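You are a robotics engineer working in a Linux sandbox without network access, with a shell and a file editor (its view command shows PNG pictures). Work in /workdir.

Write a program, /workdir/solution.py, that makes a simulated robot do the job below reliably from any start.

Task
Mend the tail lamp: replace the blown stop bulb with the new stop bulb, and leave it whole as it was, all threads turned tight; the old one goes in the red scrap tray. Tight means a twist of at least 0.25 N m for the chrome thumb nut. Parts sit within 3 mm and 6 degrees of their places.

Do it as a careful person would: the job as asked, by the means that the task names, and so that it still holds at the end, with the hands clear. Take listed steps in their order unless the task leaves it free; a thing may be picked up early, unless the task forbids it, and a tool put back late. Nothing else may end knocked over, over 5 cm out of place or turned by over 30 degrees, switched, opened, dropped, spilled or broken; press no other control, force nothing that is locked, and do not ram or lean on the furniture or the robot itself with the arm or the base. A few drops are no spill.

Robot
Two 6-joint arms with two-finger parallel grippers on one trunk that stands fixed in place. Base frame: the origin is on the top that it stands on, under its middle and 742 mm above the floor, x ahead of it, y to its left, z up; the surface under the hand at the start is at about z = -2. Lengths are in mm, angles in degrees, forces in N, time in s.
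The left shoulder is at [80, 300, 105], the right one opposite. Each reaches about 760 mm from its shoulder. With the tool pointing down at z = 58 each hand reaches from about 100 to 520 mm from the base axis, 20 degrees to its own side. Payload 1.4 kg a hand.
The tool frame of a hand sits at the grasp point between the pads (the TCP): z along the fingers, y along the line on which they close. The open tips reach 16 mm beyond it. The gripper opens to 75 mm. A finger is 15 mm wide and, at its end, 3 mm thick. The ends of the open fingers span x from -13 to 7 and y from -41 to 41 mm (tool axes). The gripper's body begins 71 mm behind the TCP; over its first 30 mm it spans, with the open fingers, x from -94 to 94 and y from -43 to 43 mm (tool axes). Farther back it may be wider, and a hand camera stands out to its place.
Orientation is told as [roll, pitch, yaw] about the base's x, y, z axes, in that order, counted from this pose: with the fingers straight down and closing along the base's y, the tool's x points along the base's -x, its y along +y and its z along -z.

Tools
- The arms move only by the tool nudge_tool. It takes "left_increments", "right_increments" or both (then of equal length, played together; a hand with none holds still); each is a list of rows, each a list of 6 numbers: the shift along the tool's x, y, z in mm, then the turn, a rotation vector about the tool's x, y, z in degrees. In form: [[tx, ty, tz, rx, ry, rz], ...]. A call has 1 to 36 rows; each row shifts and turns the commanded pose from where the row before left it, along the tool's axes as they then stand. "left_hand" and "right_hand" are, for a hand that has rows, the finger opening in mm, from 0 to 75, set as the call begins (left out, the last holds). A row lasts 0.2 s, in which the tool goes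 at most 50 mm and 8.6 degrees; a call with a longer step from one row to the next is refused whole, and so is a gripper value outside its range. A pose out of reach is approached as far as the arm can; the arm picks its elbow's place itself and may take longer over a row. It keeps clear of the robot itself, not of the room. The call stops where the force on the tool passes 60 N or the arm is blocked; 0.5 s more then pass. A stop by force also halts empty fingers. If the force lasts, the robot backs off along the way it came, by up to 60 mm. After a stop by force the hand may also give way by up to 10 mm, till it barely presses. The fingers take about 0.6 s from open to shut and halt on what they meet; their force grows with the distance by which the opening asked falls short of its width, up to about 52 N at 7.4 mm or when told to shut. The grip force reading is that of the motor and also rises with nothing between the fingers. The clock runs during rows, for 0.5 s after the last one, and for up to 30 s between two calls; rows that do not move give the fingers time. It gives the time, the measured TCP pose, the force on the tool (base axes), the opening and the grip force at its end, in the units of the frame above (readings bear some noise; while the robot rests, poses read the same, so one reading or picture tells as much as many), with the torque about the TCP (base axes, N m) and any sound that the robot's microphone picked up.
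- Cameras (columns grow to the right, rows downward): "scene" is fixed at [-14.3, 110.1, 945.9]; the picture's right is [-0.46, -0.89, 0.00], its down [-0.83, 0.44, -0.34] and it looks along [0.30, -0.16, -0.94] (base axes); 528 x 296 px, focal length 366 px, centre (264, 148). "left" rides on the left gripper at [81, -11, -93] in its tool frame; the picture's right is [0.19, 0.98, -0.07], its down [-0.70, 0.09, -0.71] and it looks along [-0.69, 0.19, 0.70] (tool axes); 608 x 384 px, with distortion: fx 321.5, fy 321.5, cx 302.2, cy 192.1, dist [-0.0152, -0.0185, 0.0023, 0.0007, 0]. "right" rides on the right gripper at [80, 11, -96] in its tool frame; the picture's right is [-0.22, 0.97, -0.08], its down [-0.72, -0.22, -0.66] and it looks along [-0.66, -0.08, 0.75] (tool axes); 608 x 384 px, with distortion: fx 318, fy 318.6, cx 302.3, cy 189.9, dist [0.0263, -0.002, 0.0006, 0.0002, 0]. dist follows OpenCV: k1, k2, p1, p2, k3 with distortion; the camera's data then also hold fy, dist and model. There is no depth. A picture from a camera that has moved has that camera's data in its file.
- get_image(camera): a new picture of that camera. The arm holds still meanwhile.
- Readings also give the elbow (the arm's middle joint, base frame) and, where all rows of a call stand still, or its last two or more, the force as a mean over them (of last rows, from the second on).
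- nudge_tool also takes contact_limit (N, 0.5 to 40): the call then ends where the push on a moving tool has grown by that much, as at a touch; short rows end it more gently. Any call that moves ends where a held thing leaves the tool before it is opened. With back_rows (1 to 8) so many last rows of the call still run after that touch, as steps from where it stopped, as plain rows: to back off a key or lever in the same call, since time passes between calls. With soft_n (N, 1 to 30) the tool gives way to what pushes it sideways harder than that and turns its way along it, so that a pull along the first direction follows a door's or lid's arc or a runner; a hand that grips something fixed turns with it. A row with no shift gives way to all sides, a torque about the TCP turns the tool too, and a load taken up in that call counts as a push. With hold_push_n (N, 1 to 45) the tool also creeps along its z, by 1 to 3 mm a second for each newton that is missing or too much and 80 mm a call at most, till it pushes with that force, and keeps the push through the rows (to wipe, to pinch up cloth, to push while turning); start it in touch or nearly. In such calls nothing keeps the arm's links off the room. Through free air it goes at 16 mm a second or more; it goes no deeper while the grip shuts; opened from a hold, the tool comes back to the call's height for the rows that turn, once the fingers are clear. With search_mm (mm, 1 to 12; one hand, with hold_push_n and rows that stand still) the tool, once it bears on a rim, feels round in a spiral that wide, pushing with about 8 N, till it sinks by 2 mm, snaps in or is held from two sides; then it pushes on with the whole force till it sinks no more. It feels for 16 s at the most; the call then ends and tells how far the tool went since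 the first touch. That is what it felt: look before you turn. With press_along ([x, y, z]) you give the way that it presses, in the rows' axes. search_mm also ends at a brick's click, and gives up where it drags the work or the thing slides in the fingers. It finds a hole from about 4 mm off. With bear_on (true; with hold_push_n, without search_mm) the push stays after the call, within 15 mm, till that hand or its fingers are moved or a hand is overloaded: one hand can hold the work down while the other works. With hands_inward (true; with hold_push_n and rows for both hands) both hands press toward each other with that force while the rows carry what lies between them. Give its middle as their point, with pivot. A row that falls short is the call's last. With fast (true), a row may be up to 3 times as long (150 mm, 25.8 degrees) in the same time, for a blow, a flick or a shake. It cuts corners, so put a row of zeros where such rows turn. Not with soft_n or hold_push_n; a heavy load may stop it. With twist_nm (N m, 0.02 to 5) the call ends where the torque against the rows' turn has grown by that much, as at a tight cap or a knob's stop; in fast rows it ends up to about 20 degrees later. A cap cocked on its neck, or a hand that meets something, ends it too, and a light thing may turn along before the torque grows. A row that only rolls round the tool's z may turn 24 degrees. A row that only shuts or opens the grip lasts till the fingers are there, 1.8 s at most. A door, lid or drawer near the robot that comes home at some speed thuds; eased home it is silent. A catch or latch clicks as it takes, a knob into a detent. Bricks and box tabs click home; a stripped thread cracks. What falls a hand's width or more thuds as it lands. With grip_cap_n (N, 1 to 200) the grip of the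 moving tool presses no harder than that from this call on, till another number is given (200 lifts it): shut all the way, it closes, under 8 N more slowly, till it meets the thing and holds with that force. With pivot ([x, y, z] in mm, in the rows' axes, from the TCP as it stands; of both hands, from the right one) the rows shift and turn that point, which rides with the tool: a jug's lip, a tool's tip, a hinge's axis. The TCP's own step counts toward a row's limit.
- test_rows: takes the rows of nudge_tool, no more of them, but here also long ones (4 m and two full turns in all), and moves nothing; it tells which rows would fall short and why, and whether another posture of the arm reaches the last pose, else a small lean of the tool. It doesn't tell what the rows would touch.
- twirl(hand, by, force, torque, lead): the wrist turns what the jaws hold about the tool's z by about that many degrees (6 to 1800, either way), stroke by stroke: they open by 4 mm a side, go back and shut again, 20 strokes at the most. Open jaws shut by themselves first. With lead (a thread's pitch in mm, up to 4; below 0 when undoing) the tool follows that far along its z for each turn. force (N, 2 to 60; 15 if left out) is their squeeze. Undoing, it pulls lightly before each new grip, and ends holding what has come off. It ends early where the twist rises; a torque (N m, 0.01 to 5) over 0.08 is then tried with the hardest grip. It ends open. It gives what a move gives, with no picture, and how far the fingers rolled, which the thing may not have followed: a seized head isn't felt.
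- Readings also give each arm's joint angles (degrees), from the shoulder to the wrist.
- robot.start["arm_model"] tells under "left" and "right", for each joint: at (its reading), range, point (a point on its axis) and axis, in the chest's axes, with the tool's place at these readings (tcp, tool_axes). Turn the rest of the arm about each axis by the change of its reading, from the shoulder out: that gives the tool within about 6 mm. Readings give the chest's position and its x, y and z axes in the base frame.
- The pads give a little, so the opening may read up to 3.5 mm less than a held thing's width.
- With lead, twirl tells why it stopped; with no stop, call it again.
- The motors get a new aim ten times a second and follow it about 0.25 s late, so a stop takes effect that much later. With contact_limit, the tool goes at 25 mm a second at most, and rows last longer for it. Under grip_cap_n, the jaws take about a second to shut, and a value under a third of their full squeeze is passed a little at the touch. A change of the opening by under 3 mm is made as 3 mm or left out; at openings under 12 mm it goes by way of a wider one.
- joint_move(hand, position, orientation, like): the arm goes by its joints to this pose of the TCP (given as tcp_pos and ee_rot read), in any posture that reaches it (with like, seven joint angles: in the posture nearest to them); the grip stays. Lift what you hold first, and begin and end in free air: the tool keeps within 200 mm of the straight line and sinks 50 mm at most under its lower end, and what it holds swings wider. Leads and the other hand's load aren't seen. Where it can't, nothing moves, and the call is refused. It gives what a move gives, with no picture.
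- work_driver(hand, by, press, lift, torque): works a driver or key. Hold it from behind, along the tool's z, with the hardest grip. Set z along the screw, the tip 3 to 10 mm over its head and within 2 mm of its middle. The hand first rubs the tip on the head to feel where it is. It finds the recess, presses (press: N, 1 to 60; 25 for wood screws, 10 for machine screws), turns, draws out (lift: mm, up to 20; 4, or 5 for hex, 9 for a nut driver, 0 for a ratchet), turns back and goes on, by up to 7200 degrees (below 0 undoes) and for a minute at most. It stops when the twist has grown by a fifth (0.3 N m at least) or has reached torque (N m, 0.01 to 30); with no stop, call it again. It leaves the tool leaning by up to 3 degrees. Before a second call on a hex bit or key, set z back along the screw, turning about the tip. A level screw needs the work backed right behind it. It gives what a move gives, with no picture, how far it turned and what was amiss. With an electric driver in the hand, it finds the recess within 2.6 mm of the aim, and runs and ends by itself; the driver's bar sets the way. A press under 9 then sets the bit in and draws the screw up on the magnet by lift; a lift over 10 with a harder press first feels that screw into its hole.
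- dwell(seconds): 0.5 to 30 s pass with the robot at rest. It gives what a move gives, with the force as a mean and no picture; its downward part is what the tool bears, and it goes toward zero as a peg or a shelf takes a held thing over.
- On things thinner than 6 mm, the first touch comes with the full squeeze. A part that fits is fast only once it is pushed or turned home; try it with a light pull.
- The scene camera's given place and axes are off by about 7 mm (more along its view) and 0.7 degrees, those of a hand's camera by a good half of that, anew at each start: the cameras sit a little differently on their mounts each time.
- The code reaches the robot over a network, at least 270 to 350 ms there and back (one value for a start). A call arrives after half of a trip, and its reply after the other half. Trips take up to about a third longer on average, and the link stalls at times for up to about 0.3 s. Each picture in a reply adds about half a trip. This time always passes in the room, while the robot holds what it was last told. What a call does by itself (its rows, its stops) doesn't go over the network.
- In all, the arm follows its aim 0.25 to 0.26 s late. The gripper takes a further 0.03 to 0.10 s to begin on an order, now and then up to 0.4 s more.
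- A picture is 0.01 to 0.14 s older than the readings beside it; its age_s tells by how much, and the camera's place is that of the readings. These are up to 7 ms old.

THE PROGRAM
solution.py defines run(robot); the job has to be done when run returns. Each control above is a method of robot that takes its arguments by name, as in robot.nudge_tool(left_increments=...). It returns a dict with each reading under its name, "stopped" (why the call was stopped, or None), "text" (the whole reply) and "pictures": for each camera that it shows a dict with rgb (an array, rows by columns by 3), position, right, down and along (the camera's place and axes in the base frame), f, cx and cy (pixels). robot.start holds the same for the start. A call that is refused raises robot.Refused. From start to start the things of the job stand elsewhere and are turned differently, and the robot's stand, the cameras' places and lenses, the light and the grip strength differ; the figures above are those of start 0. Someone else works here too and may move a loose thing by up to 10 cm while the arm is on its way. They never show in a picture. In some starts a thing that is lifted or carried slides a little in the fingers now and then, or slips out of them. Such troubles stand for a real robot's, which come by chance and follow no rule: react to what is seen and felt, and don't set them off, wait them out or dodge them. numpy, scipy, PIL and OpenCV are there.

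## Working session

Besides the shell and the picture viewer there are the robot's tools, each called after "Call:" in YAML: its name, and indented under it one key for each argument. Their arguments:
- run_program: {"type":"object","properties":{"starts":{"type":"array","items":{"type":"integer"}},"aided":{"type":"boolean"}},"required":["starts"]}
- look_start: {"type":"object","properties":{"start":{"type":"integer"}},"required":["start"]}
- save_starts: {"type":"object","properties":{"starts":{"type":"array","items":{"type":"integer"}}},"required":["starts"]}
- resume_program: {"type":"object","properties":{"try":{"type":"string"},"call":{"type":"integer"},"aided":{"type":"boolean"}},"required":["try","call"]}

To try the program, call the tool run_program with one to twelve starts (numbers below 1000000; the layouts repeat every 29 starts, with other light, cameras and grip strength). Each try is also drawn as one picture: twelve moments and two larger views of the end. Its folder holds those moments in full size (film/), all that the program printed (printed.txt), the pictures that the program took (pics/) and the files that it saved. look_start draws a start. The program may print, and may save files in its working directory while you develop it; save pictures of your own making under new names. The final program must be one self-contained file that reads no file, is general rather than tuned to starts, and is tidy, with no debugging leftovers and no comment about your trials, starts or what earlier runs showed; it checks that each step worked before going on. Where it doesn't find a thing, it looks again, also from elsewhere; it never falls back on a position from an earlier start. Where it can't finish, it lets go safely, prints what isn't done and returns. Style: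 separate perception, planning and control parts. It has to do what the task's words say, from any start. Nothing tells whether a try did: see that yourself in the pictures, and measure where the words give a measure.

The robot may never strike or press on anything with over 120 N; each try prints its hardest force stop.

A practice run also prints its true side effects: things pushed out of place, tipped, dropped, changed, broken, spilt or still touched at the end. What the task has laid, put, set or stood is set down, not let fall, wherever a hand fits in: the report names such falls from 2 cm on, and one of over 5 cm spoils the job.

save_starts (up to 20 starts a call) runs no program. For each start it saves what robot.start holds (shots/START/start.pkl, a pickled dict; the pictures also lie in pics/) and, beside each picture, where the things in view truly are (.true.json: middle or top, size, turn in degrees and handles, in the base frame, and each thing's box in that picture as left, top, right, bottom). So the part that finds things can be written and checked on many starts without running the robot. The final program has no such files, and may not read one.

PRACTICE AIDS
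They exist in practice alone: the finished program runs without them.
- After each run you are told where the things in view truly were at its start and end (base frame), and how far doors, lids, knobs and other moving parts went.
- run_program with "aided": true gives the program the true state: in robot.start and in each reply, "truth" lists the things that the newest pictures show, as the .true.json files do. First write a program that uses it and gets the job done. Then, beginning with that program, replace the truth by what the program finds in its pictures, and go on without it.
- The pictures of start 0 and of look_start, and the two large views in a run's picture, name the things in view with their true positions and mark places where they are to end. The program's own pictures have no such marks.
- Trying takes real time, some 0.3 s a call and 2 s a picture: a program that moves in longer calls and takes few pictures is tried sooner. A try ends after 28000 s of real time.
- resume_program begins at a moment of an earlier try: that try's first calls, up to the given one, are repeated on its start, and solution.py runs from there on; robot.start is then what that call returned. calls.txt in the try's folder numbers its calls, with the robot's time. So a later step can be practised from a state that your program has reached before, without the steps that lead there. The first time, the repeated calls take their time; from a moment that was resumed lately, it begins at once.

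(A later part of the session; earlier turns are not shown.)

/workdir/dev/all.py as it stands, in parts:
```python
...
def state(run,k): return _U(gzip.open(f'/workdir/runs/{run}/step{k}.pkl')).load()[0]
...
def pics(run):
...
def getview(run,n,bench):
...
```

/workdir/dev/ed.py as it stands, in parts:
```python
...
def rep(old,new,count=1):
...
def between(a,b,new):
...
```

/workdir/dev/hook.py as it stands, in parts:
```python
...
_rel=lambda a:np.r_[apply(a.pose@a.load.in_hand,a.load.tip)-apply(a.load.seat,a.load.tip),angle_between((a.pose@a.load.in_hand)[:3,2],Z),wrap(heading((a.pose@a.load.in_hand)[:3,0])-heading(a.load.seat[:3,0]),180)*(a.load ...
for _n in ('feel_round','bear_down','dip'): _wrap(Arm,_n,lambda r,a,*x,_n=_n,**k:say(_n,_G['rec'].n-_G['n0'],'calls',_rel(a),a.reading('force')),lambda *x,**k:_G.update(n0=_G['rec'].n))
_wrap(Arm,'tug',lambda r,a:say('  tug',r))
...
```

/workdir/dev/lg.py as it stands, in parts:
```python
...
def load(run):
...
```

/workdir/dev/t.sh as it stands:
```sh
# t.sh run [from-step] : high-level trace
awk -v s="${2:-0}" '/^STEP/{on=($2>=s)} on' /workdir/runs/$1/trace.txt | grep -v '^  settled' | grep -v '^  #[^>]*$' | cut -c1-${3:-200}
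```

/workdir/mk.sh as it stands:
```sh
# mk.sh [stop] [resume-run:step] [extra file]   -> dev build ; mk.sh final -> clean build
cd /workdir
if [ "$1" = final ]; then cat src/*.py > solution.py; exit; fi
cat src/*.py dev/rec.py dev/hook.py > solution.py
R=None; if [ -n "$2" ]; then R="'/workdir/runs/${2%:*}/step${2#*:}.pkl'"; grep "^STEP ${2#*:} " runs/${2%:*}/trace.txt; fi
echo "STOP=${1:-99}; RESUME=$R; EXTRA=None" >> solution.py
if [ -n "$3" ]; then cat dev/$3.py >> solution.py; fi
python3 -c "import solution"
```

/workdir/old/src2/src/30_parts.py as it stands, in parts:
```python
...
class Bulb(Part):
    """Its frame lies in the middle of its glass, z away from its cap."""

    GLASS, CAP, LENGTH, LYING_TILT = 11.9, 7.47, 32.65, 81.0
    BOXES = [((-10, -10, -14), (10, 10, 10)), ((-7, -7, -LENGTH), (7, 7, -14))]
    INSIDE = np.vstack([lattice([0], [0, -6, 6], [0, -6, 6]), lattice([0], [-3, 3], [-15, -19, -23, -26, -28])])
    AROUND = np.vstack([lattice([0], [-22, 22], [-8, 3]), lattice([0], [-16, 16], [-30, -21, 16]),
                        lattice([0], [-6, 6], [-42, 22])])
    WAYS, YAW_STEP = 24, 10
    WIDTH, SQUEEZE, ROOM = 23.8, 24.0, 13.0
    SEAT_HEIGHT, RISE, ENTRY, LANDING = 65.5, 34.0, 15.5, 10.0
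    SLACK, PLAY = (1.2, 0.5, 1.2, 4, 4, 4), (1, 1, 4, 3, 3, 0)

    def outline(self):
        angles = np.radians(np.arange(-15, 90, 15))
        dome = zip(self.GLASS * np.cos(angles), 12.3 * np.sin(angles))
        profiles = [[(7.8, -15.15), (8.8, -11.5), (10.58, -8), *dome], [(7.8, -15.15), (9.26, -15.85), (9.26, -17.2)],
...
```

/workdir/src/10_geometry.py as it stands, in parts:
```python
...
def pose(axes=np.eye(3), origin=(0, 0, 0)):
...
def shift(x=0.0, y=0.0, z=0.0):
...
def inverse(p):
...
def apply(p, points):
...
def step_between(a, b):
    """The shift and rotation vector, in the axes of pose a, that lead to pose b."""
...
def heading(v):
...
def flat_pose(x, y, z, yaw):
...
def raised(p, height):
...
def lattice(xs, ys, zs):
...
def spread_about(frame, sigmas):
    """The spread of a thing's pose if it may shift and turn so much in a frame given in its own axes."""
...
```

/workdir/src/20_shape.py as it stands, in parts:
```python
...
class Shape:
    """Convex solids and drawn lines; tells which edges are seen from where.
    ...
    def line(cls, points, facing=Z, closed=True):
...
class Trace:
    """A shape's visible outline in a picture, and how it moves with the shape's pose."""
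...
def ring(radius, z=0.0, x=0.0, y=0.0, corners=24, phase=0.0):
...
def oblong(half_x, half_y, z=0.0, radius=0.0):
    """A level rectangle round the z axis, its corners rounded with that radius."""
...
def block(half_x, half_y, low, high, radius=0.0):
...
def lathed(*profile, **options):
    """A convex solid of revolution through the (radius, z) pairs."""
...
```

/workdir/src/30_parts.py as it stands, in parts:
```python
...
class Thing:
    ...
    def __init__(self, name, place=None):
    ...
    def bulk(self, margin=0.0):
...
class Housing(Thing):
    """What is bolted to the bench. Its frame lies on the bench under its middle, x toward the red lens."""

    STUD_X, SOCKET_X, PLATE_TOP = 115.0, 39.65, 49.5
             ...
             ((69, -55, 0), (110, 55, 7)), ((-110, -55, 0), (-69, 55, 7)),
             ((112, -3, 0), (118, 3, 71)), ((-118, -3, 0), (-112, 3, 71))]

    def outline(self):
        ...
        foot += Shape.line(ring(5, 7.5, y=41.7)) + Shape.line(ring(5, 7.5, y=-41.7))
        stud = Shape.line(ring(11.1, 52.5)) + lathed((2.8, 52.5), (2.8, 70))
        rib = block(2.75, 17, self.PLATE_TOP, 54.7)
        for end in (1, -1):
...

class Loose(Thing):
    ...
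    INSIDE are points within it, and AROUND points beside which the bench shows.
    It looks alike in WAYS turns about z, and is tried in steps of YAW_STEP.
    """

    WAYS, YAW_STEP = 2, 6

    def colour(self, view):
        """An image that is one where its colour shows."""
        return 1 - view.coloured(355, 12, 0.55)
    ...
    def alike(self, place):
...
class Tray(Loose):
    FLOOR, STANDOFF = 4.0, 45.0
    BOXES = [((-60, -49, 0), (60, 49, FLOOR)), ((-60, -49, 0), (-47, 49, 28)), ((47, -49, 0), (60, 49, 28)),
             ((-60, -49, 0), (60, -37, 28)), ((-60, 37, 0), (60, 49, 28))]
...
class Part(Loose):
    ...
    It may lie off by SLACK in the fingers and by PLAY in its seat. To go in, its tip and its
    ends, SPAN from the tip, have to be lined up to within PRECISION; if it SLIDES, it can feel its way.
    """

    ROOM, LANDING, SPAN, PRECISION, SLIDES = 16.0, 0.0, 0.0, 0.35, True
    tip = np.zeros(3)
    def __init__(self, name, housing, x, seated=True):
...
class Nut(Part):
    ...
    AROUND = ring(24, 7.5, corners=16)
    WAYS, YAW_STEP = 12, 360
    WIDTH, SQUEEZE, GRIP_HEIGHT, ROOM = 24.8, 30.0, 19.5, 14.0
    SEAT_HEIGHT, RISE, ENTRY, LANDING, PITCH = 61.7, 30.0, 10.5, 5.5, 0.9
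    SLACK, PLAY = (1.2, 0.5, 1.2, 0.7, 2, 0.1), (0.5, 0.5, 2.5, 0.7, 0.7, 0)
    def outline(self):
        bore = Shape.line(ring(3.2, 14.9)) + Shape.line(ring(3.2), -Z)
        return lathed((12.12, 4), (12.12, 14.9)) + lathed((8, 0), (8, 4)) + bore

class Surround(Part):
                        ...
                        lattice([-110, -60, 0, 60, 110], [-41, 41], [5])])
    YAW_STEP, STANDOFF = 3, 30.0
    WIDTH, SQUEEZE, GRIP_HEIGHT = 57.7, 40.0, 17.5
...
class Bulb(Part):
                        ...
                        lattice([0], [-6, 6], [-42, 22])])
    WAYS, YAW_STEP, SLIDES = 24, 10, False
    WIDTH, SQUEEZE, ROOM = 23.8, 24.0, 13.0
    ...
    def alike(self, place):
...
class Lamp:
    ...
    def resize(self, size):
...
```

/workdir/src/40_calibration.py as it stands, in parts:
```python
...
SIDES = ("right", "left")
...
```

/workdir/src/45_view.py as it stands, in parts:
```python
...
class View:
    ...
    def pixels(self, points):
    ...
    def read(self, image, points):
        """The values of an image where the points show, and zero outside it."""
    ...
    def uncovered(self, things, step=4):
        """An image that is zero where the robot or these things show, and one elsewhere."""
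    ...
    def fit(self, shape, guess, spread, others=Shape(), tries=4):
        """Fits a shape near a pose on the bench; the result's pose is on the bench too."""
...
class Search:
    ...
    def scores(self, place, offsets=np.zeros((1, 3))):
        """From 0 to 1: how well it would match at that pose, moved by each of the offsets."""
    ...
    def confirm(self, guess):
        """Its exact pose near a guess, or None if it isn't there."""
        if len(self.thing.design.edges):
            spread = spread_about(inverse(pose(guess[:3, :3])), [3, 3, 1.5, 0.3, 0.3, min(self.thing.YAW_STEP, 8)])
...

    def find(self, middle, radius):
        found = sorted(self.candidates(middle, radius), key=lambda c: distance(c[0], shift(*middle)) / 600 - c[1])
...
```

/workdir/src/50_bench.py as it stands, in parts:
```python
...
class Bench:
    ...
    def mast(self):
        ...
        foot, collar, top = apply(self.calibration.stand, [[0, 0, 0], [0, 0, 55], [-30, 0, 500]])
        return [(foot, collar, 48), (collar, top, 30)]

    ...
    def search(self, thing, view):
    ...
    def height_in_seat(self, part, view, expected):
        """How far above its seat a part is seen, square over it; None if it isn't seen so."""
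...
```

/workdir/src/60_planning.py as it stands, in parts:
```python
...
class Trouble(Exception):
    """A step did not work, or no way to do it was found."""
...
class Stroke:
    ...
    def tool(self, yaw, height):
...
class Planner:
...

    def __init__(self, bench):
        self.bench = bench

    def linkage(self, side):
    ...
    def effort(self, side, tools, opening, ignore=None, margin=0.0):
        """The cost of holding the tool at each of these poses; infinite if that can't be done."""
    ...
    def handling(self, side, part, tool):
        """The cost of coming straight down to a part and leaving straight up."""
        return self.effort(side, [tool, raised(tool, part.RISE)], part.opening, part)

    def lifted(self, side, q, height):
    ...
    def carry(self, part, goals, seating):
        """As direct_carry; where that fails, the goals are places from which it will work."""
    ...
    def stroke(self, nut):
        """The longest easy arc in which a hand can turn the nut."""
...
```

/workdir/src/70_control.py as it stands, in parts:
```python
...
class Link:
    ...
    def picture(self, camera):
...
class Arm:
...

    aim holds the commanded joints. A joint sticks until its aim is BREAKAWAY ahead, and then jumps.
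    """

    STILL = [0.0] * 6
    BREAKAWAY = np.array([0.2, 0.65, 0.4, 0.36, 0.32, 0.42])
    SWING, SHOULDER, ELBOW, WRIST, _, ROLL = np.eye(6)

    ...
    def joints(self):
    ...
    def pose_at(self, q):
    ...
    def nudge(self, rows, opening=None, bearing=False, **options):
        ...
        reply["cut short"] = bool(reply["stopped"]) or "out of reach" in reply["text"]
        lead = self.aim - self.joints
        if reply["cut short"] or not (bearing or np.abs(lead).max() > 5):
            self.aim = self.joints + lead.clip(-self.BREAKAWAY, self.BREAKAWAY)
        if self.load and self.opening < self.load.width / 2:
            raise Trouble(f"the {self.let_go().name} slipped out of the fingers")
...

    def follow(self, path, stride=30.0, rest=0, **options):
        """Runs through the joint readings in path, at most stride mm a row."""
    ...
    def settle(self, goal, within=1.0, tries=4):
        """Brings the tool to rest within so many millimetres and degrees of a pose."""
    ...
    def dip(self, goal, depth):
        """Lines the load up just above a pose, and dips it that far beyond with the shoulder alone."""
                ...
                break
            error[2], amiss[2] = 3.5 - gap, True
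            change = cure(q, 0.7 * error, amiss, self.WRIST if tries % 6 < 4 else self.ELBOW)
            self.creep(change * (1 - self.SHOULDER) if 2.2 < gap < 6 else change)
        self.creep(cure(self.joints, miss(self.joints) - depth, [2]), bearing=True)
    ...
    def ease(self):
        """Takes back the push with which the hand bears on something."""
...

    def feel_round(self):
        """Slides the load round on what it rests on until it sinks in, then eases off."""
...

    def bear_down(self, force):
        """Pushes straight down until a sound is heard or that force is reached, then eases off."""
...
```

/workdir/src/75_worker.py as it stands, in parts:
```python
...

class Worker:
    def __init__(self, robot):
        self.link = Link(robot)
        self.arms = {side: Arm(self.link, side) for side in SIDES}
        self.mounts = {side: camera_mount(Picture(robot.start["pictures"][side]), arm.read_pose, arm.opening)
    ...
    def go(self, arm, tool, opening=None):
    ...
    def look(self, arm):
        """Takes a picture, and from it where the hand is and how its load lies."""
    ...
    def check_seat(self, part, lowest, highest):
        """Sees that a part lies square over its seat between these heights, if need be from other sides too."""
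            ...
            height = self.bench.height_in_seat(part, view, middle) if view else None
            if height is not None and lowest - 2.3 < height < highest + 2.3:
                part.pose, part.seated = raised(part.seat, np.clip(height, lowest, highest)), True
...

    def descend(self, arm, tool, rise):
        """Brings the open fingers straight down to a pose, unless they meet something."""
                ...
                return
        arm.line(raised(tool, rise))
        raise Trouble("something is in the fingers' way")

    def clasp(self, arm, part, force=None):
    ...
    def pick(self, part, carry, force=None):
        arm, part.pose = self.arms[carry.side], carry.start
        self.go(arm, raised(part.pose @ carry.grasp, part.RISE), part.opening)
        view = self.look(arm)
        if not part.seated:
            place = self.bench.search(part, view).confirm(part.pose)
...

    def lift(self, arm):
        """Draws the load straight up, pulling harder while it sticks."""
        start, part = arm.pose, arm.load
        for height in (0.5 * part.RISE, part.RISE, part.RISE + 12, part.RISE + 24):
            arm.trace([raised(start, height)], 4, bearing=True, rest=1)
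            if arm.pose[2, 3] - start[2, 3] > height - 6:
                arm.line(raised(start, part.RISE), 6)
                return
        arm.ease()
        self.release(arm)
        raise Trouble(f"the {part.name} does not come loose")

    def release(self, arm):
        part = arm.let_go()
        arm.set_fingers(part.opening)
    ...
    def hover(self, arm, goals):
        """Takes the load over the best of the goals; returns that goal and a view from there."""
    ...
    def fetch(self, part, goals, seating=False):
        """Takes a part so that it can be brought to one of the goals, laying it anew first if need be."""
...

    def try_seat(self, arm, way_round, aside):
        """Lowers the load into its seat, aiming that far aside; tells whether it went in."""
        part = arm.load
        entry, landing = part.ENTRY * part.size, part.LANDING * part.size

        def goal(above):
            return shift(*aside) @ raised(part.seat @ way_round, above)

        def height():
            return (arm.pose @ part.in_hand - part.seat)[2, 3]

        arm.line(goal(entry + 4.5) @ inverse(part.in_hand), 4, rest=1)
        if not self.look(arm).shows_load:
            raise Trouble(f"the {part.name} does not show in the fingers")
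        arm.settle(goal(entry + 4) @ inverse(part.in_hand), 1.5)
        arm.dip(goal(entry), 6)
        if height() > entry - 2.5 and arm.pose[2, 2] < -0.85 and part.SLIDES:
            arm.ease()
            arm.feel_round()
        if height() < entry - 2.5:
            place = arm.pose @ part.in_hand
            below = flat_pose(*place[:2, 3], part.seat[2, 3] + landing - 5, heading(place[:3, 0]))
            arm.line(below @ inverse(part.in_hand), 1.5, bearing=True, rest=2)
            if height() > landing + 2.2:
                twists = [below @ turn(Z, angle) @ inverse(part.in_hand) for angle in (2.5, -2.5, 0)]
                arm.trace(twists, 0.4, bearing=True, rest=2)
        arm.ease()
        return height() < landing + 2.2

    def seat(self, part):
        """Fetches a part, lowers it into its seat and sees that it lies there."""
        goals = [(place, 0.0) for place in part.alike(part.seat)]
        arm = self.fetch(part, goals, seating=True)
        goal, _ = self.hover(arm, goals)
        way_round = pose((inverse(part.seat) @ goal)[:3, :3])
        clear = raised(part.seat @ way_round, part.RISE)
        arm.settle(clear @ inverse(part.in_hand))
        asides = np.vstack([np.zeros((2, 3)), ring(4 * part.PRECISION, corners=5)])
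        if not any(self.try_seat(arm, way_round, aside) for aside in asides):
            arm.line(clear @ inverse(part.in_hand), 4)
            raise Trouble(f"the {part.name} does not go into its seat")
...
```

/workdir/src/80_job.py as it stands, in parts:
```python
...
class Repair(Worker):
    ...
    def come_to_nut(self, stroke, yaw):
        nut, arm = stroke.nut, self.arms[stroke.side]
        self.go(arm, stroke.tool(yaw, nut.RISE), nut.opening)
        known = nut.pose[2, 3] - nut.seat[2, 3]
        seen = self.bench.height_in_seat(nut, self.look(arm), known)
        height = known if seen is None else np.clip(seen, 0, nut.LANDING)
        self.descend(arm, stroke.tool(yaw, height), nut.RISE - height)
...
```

View /workdir/dev/m.png

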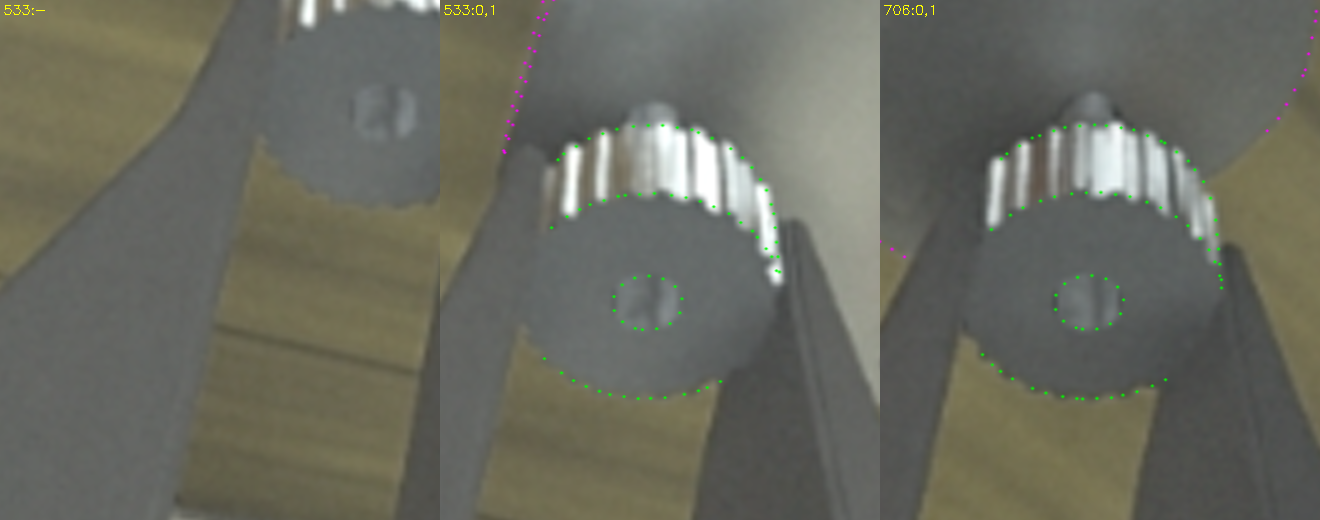

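```bash
cd /workdir/dev && cat > e1.py <<'E'
from ed import *
rep("return [(foot, collar, 48), (collar, top, 30)]","return [(foot, collar, 62), (collar, top, 30)]")
rep("((112, -3, 0), (118, 3, 71)), ((-118, -3, 0), (-112, 3, 71))]","((112, -3, 0), (118, 3, 73)), ((-118, -3, 0), (-112, 3, 73))]")
rep("stud = Shape.line(ring(11.1, 52.5)) + lathed((2.8, 52.5), (2.8, 70))","stud = lathed((11.9, 50), (11.9, 52.5)) + lathed((2.8, 52.5), (2.8, 71.5), (2, 72.3), crease=100)")
rep("""to within PRECISION; if it SLIDES, it can feel its way.""","to within PRECISION.")
rep("ROOM, LANDING, SPAN, PRECISION, SLIDES = 16.0, 0.0, 0.0, 0.35, True","ROOM, LANDING, SPAN, PRECISION = 16.0, 0.0, 0.0, 0.35")
rep("WAYS, YAW_STEP, SLIDES = 24, 10, False","WAYS, YAW_STEP = 24, 10")
rep("61.7, 30.0, 10.5, 5.5, 0.9","61.7, 30.0, 10.9, 5.5, 0.9")
rep("lathed((12.12, 4), (12.12, 14.9))","lathed((12.15, 4), (12.15, 14.9))")
rep('''    def __init__(self, bench):
        self.bench = bench
''','''    def __init__(self, bench):
        self.bench, self.shunned = bench, {side: [] for side in SIDES}
''')
rep('''        return self.effort(side, [tool, raised(tool, part.RISE)], part.opening, part)
''','''        nearness = sum(np.exp(-np.sum(step_between(tool, bad) ** 2) / 25 ** 2) for bad in self.shunned[side])
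        return 25 * nearness + self.effort(side, [tool, raised(tool, part.RISE)], part.opening, part)
''')
rep('''    SWING, SHOULDER, ELBOW''','''    STIFFNESS = np.array([1.4, 1.4, 1.4, 0.175, 0.175, 0.175])
    SWING, SHOULDER, ELBOW''')
rep('''    aim holds the commanded joints. A joint sticks until its aim is BREAKAWAY ahead, and then jumps.
''','''    aim holds the commanded joints. A joint sticks until its aim is BREAKAWAY ahead, and then jumps.
    Held back, it presses by STIFFNESS, in N m a degree.
''')
rep('''        lead = self.aim - self.joints
        if reply["cut short"] or not (bearing or np.abs(lead).max() > 5):
            self.aim = self.joints + lead.clip(-self.BREAKAWAY, self.BREAKAWAY)
''','''        if reply["cut short"] or not (bearing or np.abs(self.aim - self.joints).max() > 5):
            self.accept_sag()
''')
rep('''    def follow(self, path''','''    def accept_sag(self):
        """Counts what the joints trail by, beyond their friction, as lasting."""
        self.aim = self.joints + (self.aim - self.joints).clip(-self.BREAKAWAY, self.BREAKAWAY)

    def follow(self, path''')
between("    def feel_round(self):","    def bear_down",'''    def rub(self, push=3.0, pull=1.8):
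        """Bears lightly on the load's tip and pulls it round, harder and harder, so that it slides in."""
        part, q = self.load, self.joints
        here, *near = (apply(self.pose_at(p) @ part.in_hand, part.tip) for p in [q, *(q + 0.1 * np.eye(6))])
        give = np.degrees(np.array(near) - here) / 100 / self.STIFFNESS[:, None]
        twist = self.ROLL * part.SPAN / 45
        path = [self.aim + give @ [k * pull * np.cos(25 * k), k * pull * np.sin(25 * k), -push]
                + twist * np.sin(15 * k) * k for k in np.linspace(0.1, 1, 28)]
        self.follow(path + [self.aim - give @ Z], 12, rest=1, bearing=True)

''')
rep("('feel_round','bear_down','dip')","('rub','bear_down','dip')")
between("    def lift(self, arm):","    def release",'''    def lift(self, arm):
        """Draws the load straight up, pulling harder while it sticks."""
        start, aim, part = arm.pose, arm.aim, arm.load
        for extra in (0, 12, 24, 36):
            arm.line(raised(start, part.RISE + extra), 4, bearing=True, rest=1)
            if arm.pose[2, 3] - start[2, 3] > part.RISE - 12:
                arm.accept_sag()
                arm.line(raised(start, part.RISE), 6)
                return
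        arm.follow([aim], 4, rest=1, bearing=True)
        self.release(arm)
        raise Trouble(f"the {part.name} does not come loose")

''')
rep('''        arm.line(raised(tool, rise))
        raise Trouble("something''','''        arm.line(raised(tool, rise))
        self.planner.shunned[arm.side].append(tool)
        raise Trouble("something''')
rep('''        self.go(arm, raised(part.pose @ carry.grasp, part.RISE), part.opening)
        view = self.look(arm)
''','''        view = self.come_over(arm, part.pose @ carry.grasp, part)
''')
rep('''    def descend(self, arm''','''    def come_over(self, arm, tool, part):
        """Takes the open fingers over the pose in which they are to hold a part; returns a view from there."""
        try:
            self.go(arm, raised(tool, part.RISE), part.opening)
        except NoWay:
            self.planner.shunned[arm.side].append(tool)
            raise
        return self.look(arm)

    def descend(self, arm''')
rep('''        self.go(arm, stroke.tool(yaw, nut.RISE), nut.opening)
        known = nut.pose[2, 3] - nut.seat[2, 3]
        seen = self.bench.height_in_seat(nut, self.look(arm), known)
''','''        known = nut.pose[2, 3] - nut.seat[2, 3]
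        seen = self.bench.height_in_seat(nut, self.come_over(arm, stroke.tool(yaw, 0), nut), known)
''')
between("    def try_seat(self",None,'''    def try_seat(self, arm, way_round, aside):
        """Lowers the load into its seat, aiming that far aside; returns the height at which it came to rest."""
        part = arm.load
        entry, landing = part.ENTRY * part.size, part.LANDING * part.size

        def goal(above):
            return shift(*aside) @ raised(part.seat @ way_round, above)

        def height():
            return (arm.pose @ part.in_hand - goal(0))[2, 3]

        arm.line(goal(entry + 5) @ inverse(part.in_hand), 4, rest=1)
        if not self.look(arm).shows_load:
            raise Trouble(f"the {part.name} does not show in the fingers")
        arm.settle(goal(entry + 4.5) @ inverse(part.in_hand), 1.5)
        arm.dip(goal(entry), 4)
        if height() > entry - 2:
            arm.rub()
        for _ in range(2):
            if height() > entry - 2:
                break
            place = arm.pose @ part.in_hand
            below = flat_pose(*place[:2, 3], goal(landing - 5)[2, 3], heading(place[:3, 0]))
            arm.line(below @ inverse(part.in_hand), 1.5, bearing=True, rest=2)
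            if height() < landing + self.LEEWAY:
                break
            arm.rub()
        reached = height()
        arm.ease()
        return reached

    def seat(self, part):
        """Fetches a part, lowers it into its seat and sees that it lies there.

        The camera tells least well how far off a small part is; the height at which it is stopped mends that.
        """
        goals = [(place, 0.0) for place in part.alike(part.seat)]
        arm = self.fetch(part, goals, seating=True)
        goal, view = self.hover(arm, goals)
        way_round = pose((inverse(part.seat) @ goal)[:3, :3])
        clear = raised(part.seat @ way_round, part.RISE)
        sight_line, misjudged = apply(clear, part.tip) - view.camera[:3, 3], np.zeros(3)
        arm.settle(clear @ inverse(part.in_hand))
        for aside in np.vstack([np.zeros((2, 3)), ring(4 * part.PRECISION, corners=5)]):
            height = self.try_seat(arm, way_round, misjudged + aside)
            if height < part.LANDING * part.size + self.LEEWAY:
                self.release(arm)
                return self.check_seat(part, 0.5 * part.LANDING, part.LANDING)
            if not part.SPAN:
                misjudged = sight_line / sight_line[2] * np.clip(misjudged[2] + height - part.ENTRY * part.size, -2, 2)
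        arm.line(clear @ inverse(part.in_hand), 4)
        raise Trouble(f"the {part.name} does not go into its seat")


''')
rep('''class Worker:
''','''class Worker:
    LEEWAY = 2.3  # how far a part may seem off the height at which it belongs

''')
rep("lowest - 2.3 < height < highest + 2.3","lowest - self.LEEWAY < height < highest + self.LEEWAY")
rep("error[2], amiss[2] = 3.5 - gap, True","error[2], amiss[2] = 4 - gap, True")
rep("if 2.2 < gap < 6 else","if 2.7 < gap < 6.5 else")
E
python3 e1.py; cd ..; sh mk.sh; for s in 0 1 2 3; do sh dev/t.sh 018_start$s 5 150 | awk '/^STEP 6/{exit} 1' | grep -E "^(confirm|hover|sight)" | cut -c1-100 | tail -5; done
```

```text
confirm scrap tray 255 m0.62/69 score 0.83 [282.6 218.5   0. ] tilt 0.0 yaw 114.0 [0. 0. 0.]  ERR [-
sight 257 right m0.00/0 play [0. 0. 0. 0. 0. 0.] size 253.3 z 3.2
hover blown bulb [278.6 211.6  31.6] tilt 45.0 yaw -120.0 q [67. 33. 82. 19. 95.  4.]
sight 264 right m0.00/0 play [0. 0. 0. 0. 0. 0.] size 253.3 z 3.2
confirm scrap tray 264 m0.00/0 score 0.45 [290.6 202.5   0. ] tilt 0.0 yaw 146.0 [0. 0. 0.]  ERR [-3
confirm scrap tray 252 m0.67/74 score 0.56 [233.2 291.5   0. ] tilt 0.0 yaw 111.3 [0. 0. 0.]  ERR [-
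sight 254 left m0.41/390 play [ 0.15  0.61 -0.05  0.21  0.1  -0.  ] size 266.2 z 0.1
hover blown bulb [229.2 298.4  33. ] tilt 45.0 yaw 120.0 q [ -40.  -24.  139.   71.   46. -102.]
sight 262 left m0.45/154 play [ 0.24 -0.07 -0.04  0.03 -0.01 -0.11] size 266.2 z 0.1
confirm scrap tray 262 m0.45/154 score 0.46 [256.9 298.2   0. ] tilt 0.0 yaw 140.7 [0. 0. 0.]  ERR [
confirm scrap tray 247 m0.67/69 score 0.49 [292.5 461.9   0. ] tilt 0.0 yaw 70.2 [0. 0. 0.]  ERR [ -
sight 249 left m0.70/32 play [0. 0. 0. 0. 0. 0.] size 255.3 z 4.1
hover blown bulb [285.  464.6  31.9] tilt 45.0 yaw 160.0 q [-55.  -5. 128.  43.  47. -62.]
sight 255 left m0.70/25 play [0. 0. 0. 0. 0. 0.] size 255.3 z 4.1
confirm scrap tray 255 m0.70/25 score 0.67 [303.3 495.9   0. ] tilt 0.0 yaw 66.0 [0. 0. 0.]  ERR [ 9
confirm scrap tray 295 m0.68/73 score 0.63 [159.7 489.5   0. ] tilt 0.0 yaw 108.0 [0. 0. 0.]  ERR [1
sight 297 left m0.00/0 play [0. 0. 0. 0. 0. 0.] size 272.1 z 3.0
hover blown bulb [163.7 482.6  33.7] tilt 45.0 yaw -60.0 q [-40. -22. 140.  49. 133.  74.]
sight 303 left m0.00/0 play [0. 0. 0. 0. 0. 0.] size 272.1 z 3.0
confirm scrap tray 303 m0.00/0 score 0.76 [145.1 513.8   0. ] tilt 0.0 yaw 116.6 [0. 0. 0.]  ERR [-3
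```

```bash
cd /workdir; grep -h "confirm scrap" runs/018_start*/trace.txt | cut -c14-140; cd dev; cat > a4.py <<'E'
from all import *
o=[]
for s,ns in ((0,(255,257,264)),(1,(252,254,262)),(2,(247,249,255)),(3,(295,297,303))):
    o.append(np.hstack([cv2.resize(cv2.imdecode(np.frombuffer(pics(f'018_start{s}')[n][1]['png'],np.uint8),1),(380,240),interpolation=cv2.INTER_AREA) for n in ns]))
cv2.imwrite('m.png',np.vstack(o))
E
python3 a4.py
```

```text
 tray 35 m0.79/13 score 0.55 [296.6 198.    0. ] tilt 0.0 yaw 117.0 [0. 0. 0.] 
 tray 255 m0.62/69 score 0.83 [282.6 218.5   0. ] tilt 0.0 yaw 114.0 [0. 0. 0.]  ERR [-9.2 12.9  0.6] ttilt 0
 tray 264 m0.00/0 score 0.45 [290.6 202.5   0. ] tilt 0.0 yaw 146.0 [0. 0. 0.]  ERR [-3.1 -7.1  0.6] ttilt 0
 tray 37 m0.58/99 score 0.87 [247.2 288.8   0. ] tilt 0.0 yaw 124.7 [0. 0. 0.] 
 tray 252 m0.67/74 score 0.56 [233.2 291.5   0. ] tilt 0.0 yaw 111.3 [0. 0. 0.]  ERR [-11.8  -1.1   0.7] ttilt 0
 tray 262 m0.45/154 score 0.46 [256.9 298.2   0. ] tilt 0.0 yaw 140.7 [0. 0. 0.]  ERR [11.9  5.5  0.7] ttilt 0
 tray 34 m0.00/0 score 0.88 [298.4 484.9   0. ] tilt 0.0 yaw 74.4 [0. 0. 0.] 
 tray 247 m0.67/69 score 0.49 [292.5 461.9   0. ] tilt 0.0 yaw 70.2 [0. 0. 0.]  ERR [ -0.4 -19.1   2.1] ttilt 0
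 tray 255 m0.70/25 score 0.67 [303.3 495.9   0. ] tilt 0.0 yaw 66.0 [0. 0. 0.]  ERR [ 9.4 14.9  2.1] ttilt 0
 tray 29 m0.00/0 score 0.87 [155.7 506.5   0. ] tilt 0.0 yaw 117.3 [0. 0. 0.] 
 tray 295 m0.68/73 score 0.63 [159.7 489.5   0. ] tilt 0.0 yaw 108.0 [0. 0. 0.]  ERR [10.3 -9.6  1.4] ttilt 0
 tray 303 m0.00/0 score 0.76 [145.1 513.8   0. ] tilt 0.0 yaw 116.6 [0. 0. 0.]  ERR [-3.3 12.8  1.4] ttilt 0
```

View /workdir/dev/m.png

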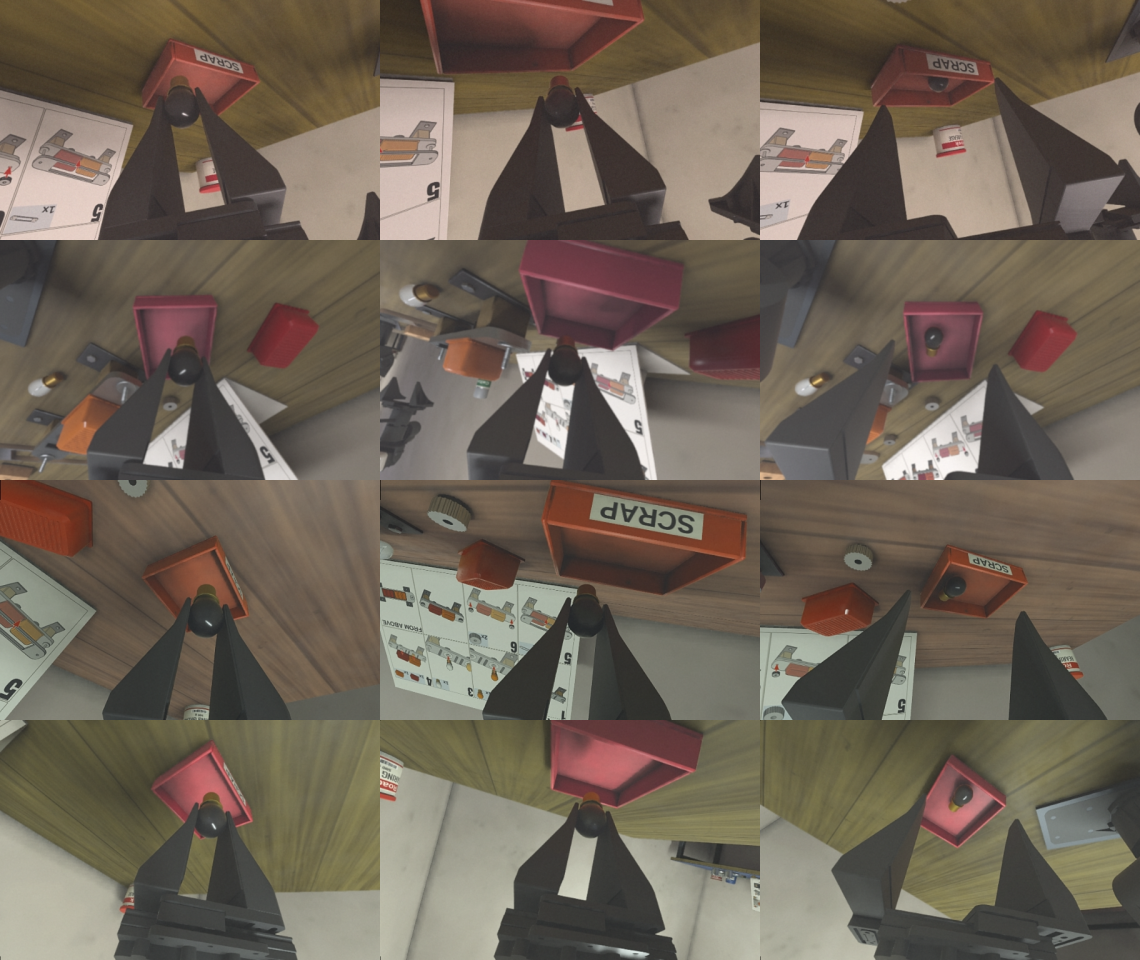

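```bash
cd /workdir/dev; python3 - <<'E'
import glob,json
o=[]
for s in range(40):
    T={}
    for f in glob.glob(f'/workdir/shots/{s}/pics/*.true.json'):
        for t in json.load(open(f))['things']: T.setdefault(t['name'],t)
    if 'red scrap tray' in T: o.append((s,*T['red scrap tray']['size']))
print(o)
E
```

```text
[(0, 113.0, 88.0, 26.0), (1, 113.0, 88.0, 28.0), (2, 102.0, 88.0, 25.0), (3, 118.0, 92.0, 25.0), (4, 109.0, 86.0, 25.0), (5, 111.0, 97.0, 25.0), (6, 108.0, 91.0, 25.0), (7, 114.0, 86.0, 25.0), (8, 116.0, 93.0, 26.0), (9, 111.0, 94.0, 25.0), (10, 109.0, 84.0, 25.0), (11, 113.0, 84.0, 24.0), (12, 117.0, 86.0, 24.0), (13, 108.0, 85.0, 26.0), (14, 110.0, 83.0, 28.0), (15, 103.0, 90.0, 27.0), (16, 111.0, 96.0, 26.0), (17, 115.0, 95.0, 25.0), (18, 115.0, 95.0, 26.0), (19, 119.0, 85.0, 25.0), (20, 102.0, 94.0, 26.0), (21, 114.0, 88.0, 25.0), (22, 113.0, 85.0, 25.0), (23, 109.0, 86.0, 27.0), (24, 104.0, 96.0, 27.0), (25, 103.0, 91.0, 25.0), (26, 115.0, 94.0, 28.0), (27, 114.0, 95.0, 27.0), (28, 119.0, 84.0, 24.0), (29, 113.0, 88.0, 26.0), (30, 113.0, 88.0, 28.0), (31, 102.0, 88.0, 25.0), (32, 118.0, 92.0, 25.0), (33, 109.0, 86.0, 25.0), (34, 111.0, 97.0, 25.0), (35, 108.0, 91.0, 25.0), (36, 114.0, 86.0, 25.0), (37, 116.0, 93.0, 26.0), (38, 111.0, 94.0, 25.0), (39, 109.0, 84.0, 25.0)]
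```

```bash
cd /workdir/dev; cat > a5.py <<'E'
from all import *
np.set_printoptions(suppress=True,precision=1,linewidth=200)
TR={0:(291.8,205.6),1:(245,292.6),2:(292.9,481),3:(149.4,499.1)}
G={0:[(35,296.6,198,117),(255,282.6,218.5,114),(264,290.6,202.5,146),(257,282.6,218.5,114)],1:[(37,247.2,288.8,124.7),(252,233.2,291.5,111.3),(262,256.9,298.2,140.7),(254,233.2,291.5,111.3)],2:[(34,298.4,484.9,74.4),(247,292.5,461.9,70.2),(255,303.3,495.9,66),(249,292.5,471.9,70.2)],3:[(29,155.7,506.5,117.3),(295,159.7,489.5,108),(303,145.1,513.8,116.6),(297,159.7,489.5,108)]}
S=[(a,b,block(a,b,0,26)+Shape.line(oblong(a-3,b-3,26))) for a in (51.5,54,56.5,59) for b in (42.5,45,47.5)]
o=[]
for s in G:
    j=state(f'018_start{s}',5); B=j.bench
    for n,x,y,yaw in G[s]:
        v=getview(f'018_start{s}',n,B); t=time.time()
        F=[(v.fit(sh,flat_pose(x,y,0,yaw),[9,9,2,.3,.3,12],B.bulk(but=B.tray),2),a,b) for a,b,sh in S]
        f,a,b=max(F,key=lambda f:f[0].merit); print(s,n,a,b,round(f.merit,2),f.count,f.pose[:2,3]-TR[s],f.pose[2,3].round(1),heading(f.pose[:3,0]).round(),round(time.time()-t,1))
        im=v.picture.rgb[...,::-1].astype(np.uint8).copy()
        for p in Trace(v.picture,f.shape,f.place,f.screen).pixels: cv2.circle(im,tuple(int(c+.5) for c in p),1,(0,255,0),-1)
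        o.append(cv2.resize(im,(304,192),interpolation=cv2.INTER_AREA))
cv2.imwrite('m.png',np.vstack([np.hstack(o[i:i+4]) for i in range(0,16,4)]))
E
python3 a5.py
```

```text
0 35 56.5 45 0.6 327 [ 2.7 -2.1] -3.4 115.0 3.0
0 255 59 45 0.55 286 [-0.3  7.8] -2.4 115.0 3.3
0 264 54 42.5 0.35 277 [13.4 16. ] -3.6 114.0 4.0
0 257 56.5 45 0.57 351 [-2.3  4.9] 1.5 115.0 4.3
1 37 54 42.5 0.65 257 [-3.4  4.6] 7.8 127.0 3.0
1 252 56.5 45 0.68 253 [ 0.8 -0.9] -2.7 127.0 4.1
1 262 56.5 45 0.66 292 [ 1.5 -1.1] -2.4 127.0 3.8
1 254 51.5 42.5 0.49 384 [-3.7  4.7] 4.4 126.0 5.0
2 34 51.5 45 0.6 321 [4.2 4.4] -4.4 75.0 4.2
2 247 51.5 45 0.59 297 [4.5 3.6] -4.6 75.0 4.3
2 255 54 45 0.59 301 [12.9  5.1] -8.3 75.0 4.1
2 249 54 47.5 0.59 430 [11.8  0.5] -4.4 75.0 4.4
3 29 59 47.5 0.59 264 [-2.1 -0.2] 0.9 118.0 3.4
3 295 59 47.5 0.64 323 [1.6 6.1] -5.9 118.0 4.5
3 303 59 47.5 0.69 265 [-2.5  6. ] -5.6 118.0 3.7
3 297 56.5 45 0.64 347 [ 3.4 -2.2] 1.6 118.0 3.4
```

```bash
cd /workdir/dev && cat > e1.py <<'E'
from ed import *
rep('''    It looks alike in WAYS turns about z, and is tried in steps of YAW_STEP.
    """

    WAYS, YAW_STEP = 2, 6
''','''    It looks alike in WAYS turns about z, and is tried in steps of YAW_STEP, which finds it to within DOUBT.
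    """

    WAYS, YAW_STEP, DOUBT = 2, 6, (3, 3, 1.5, 0.3, 0.3, 6)

    def shapes(self):
        """The shapes that it may have."""
        return [self.shape]
''')
rep('''    FLOOR, STANDOFF = 4.0, 45.0
''','''    FLOOR, STANDOFF, DOUBT = 4.0, 45.0, (9, 9, 0.8, 0.3, 0.3, 12)
''')
rep('''    def colour(self, view):
        """Red, with''','''    def shapes(self):
        return [block(x, y, 0, 26) + Shape.line(oblong(x - 3, y - 3, 26))
                for x, y in itertools.product((51.5, 54, 56.5, 59), (42.5, 45, 47.5))]

    def holds_bulb(self, view):
        """Whether the blackened glass of the blown bulb shows against its red."""
        points = apply(self.pose, lattice(range(-44, 45, 4), range(-32, 33, 4), [15]))[:, None] + ring(4, corners=6)
        points = points[view.read(view.uncovered(Shape()), points).min(1) > 0.9]
        saturation, value = (view.read(view.hsv[..., k], points).mean(1) for k in (1, 2))
        return len(points) > 50 and any((saturation < 0.72 * np.median(saturation)) & (value < 0.65 * np.median(value)))

    def colour(self, view):
        """Red, with''')
between("        if len(self.thing.design.edges):","    def find(self, middle",'''        spread = spread_about(inverse(pose(guess[:3, :3])), self.thing.DOUBT)
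        fit = max((self.view.fit(shape, guess, spread, self.others) for shape in self.thing.shapes()),
                  key=lambda fit: fit.merit)
        return fit.pose if fit.sure and self.scores(fit.pose)[0] > 0.3 else None

''')
rep("WAYS, YAW_STEP = 12, 360","WAYS, YAW_STEP, DOUBT = 12, 360, (3, 3, 1.5, 0.3, 0.3, 0)")
rep("YAW_STEP, STANDOFF = 3, 30.0","YAW_STEP, STANDOFF, DOUBT = 3, 30.0, (3, 3, 1.5, 0.3, 0.3, 3)")
rep("WAYS, YAW_STEP = 24, 10","WAYS, YAW_STEP, DOUBT = 24, 10, (3, 3, 1.5, 0.3, 0.3, 8)")
E
python3 e1.py; cat > a5.py <<'E'
from all import *
np.set_printoptions(suppress=True,precision=2,linewidth=200)
TR={0:(291.8,205.6),1:(245,292.6),2:(292.9,481),3:(149.4,499.1)}
G={0:[(35,296.6,198,117),(255,282.6,218.5,114),(264,290.6,202.5,146),(257,282.6,218.5,114)],1:[(37,247.2,288.8,124.7),(252,233.2,291.5,111.3),(262,256.9,298.2,140.7),(254,233.2,291.5,111.3)],2:[(34,298.4,484.9,74.4),(247,292.5,461.9,70.2),(255,303.3,495.9,66),(249,292.5,471.9,70.2)],3:[(29,155.7,506.5,117.3),(295,159.7,489.5,108),(303,145.1,513.8,116.6),(297,159.7,489.5,108)]}
for s in G:
    j=state(f'018_start{s}',5); B=j.bench; T=B.tray
    for n,x,y,yaw in G[s]:
        v=view=getview(f'018_start{s}',n,B); S=B.search(T,v); p=S.confirm(flat_pose(x,y,0,yaw))
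        if p is None: print(s,n,'NO'); p=T.pose
        T.pose=p
        points = apply(p, lattice(range(-44, 45, 4), range(-32, 33, 4), [15]))[:, None] + ring(4, corners=6)
        points = points[view.read(view.uncovered(Shape()), points).min(1) > 0.9]
        a,b = (view.read(view.hsv[..., k], points).mean(1) for k in (1, 2)); a/=np.median(a); b/=np.median(b); i=np.maximum(a,b).argmin()
        print(s,n,p[:3,3]-[*TR[s],0],S.scores(p),T.holds_bulb(v),len(points),np.r_[a[i],b[i]])
E
python3 a5.py
```

```text
0 35 NO
0 35 [ 4.8 -7.6  0. ] [0.55] False 391 [0.73 0.74]
0 255 [-0.64  7.19 -1.82] [0.43] True 247 [0.37 0.48]
0 264 NO
0 264 [-0.64  7.19 -1.82] [0.16] True 391 [0.34 0.55]
0 257 NO
0 257 [-0.64  7.19 -1.82] [0.02] True 348 [0.44 0.58]
1 37 [ 1.87 -1.28 -2.28] [0.87] True 391 [0.57 0.53]
1 252 [ 2.28 -2.73 -2.19] [0.56] True 265 [0.22 0.46]
1 262 [ 1.32 -0.92 -2.02] [0.65] True 391 [0.3  0.57]
1 254 [ 3.92 -5.08  0.15] [0.43] False 391 [0.66 0.66]
2 34 [ 3.82  4.   -3.78] [0.86] True 391 [0.51 0.48]
2 247 [ 4.14  3.31 -3.98] [0.53] True 262 [0.14 0.44]
2 255 [ 5.31  1.57 -2.44] [0.76] True 391 [0.05 0.47]
2 249 NO
2 249 [ 5.31  1.57 -2.44] [0.23] True 391 [0.24 0.6 ]
3 29 [-1.28  0.35  0.38] [0.61] True 370 [0.68 0.59]
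3 295 [-0.48  1.4   1.8 ] [0.56] True 239 [0.06 0.38]
3 303 [1.28 4.67 0.39] [0.75] True 372 [0.21 0.38]
3 297 [ 3.4  -2.15  1.57] [0.43] True 390 [0.45 0.42]
```

```bash
cd /workdir/dev && cat > e1.py <<'E'
from ed import *
rep('''        return fit.pose if fit.sure and self.scores(fit.pose)[0] > 0.3 else None
''','''        plain = fit.merit > 0.47 and fit.count > 130
        return fit.pose if plain or fit.sure and self.scores(fit.pose)[0] > 0.3 else None
''')
E
python3 e1.py; cat > a5.py <<'E'
from all import *
np.set_printoptions(suppress=True,precision=2,linewidth=200)
G={0:[(35,296.6,198,117),(264,290.6,202.5,146)],1:[(37,247.2,288.8,124.7),(262,256.9,298.2,140.7)],2:[(34,298.4,484.9,74.4),(255,303.3,495.9,66)],3:[(29,155.7,506.5,117.3),(303,145.1,513.8,116.6)]}
o=[]
for s in G:
    j=state(f'018_start{s}',5); B=j.bench; T=B.tray
    for n,x,y,yaw in G[s]:
        v=view=getview(f'018_start{s}',n,B); S=B.search(T,v); g=flat_pose(x,y,0,yaw); p=S.confirm(g)
        if p is None: print(s,n,'NO',[round(v.fit(sh,g,T.DOUBT,S.others).merit,2) for sh in T.shapes()]); p=T.pose
        T.pose=p
        points = apply(p, lattice(range(-44, 45, 3), range(-32, 33, 3), [15]))[:, None]
        R=view.camera[:3,:3].T
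        ins,out=(view.read(view.picture.rgb[...,0],points+r@R) for r in (np.vstack([ring(8,corners=12),ring(4,corners=6)]),ring(17)))
        sc=(out>1.5*np.percentile(ins,80,axis=1)[:,None]).mean(1); i=sc.argmax()
        print(s,n,sc[i]); c=v.pixels(points[i])[0]; im=v.picture.rgb[...,::-1].astype(np.uint8).copy(); cv2.circle(im,tuple(c.astype(int).tolist()),3,(0,255,0),1); o.append(cv2.getRectSubPix(im,(240,200),tuple(map(float,c))))
cv2.imwrite('m.png',np.vstack([np.hstack(o[i::2]) for i in (0,1)]))
E
python3 a5.py
```

```text
0 35 0.2916666666666667
0 264 NO [np.float64(0.4), np.float64(0.31), np.float64(0.31), np.float64(0.4), np.float64(0.37), np.float64(0.32), np.float64(0.33), np.float64(0.33), np.float64(0.28), np.float64(0.31), np.float64(0.29), np.float64(0.25)]
0 264 0.4166666666666667
1 37 0.0
1 262 0.7916666666666666
2 34 0.125
2 255 0.75
3 29 0.041666666666666664
3 303 0.7083333333333334
```

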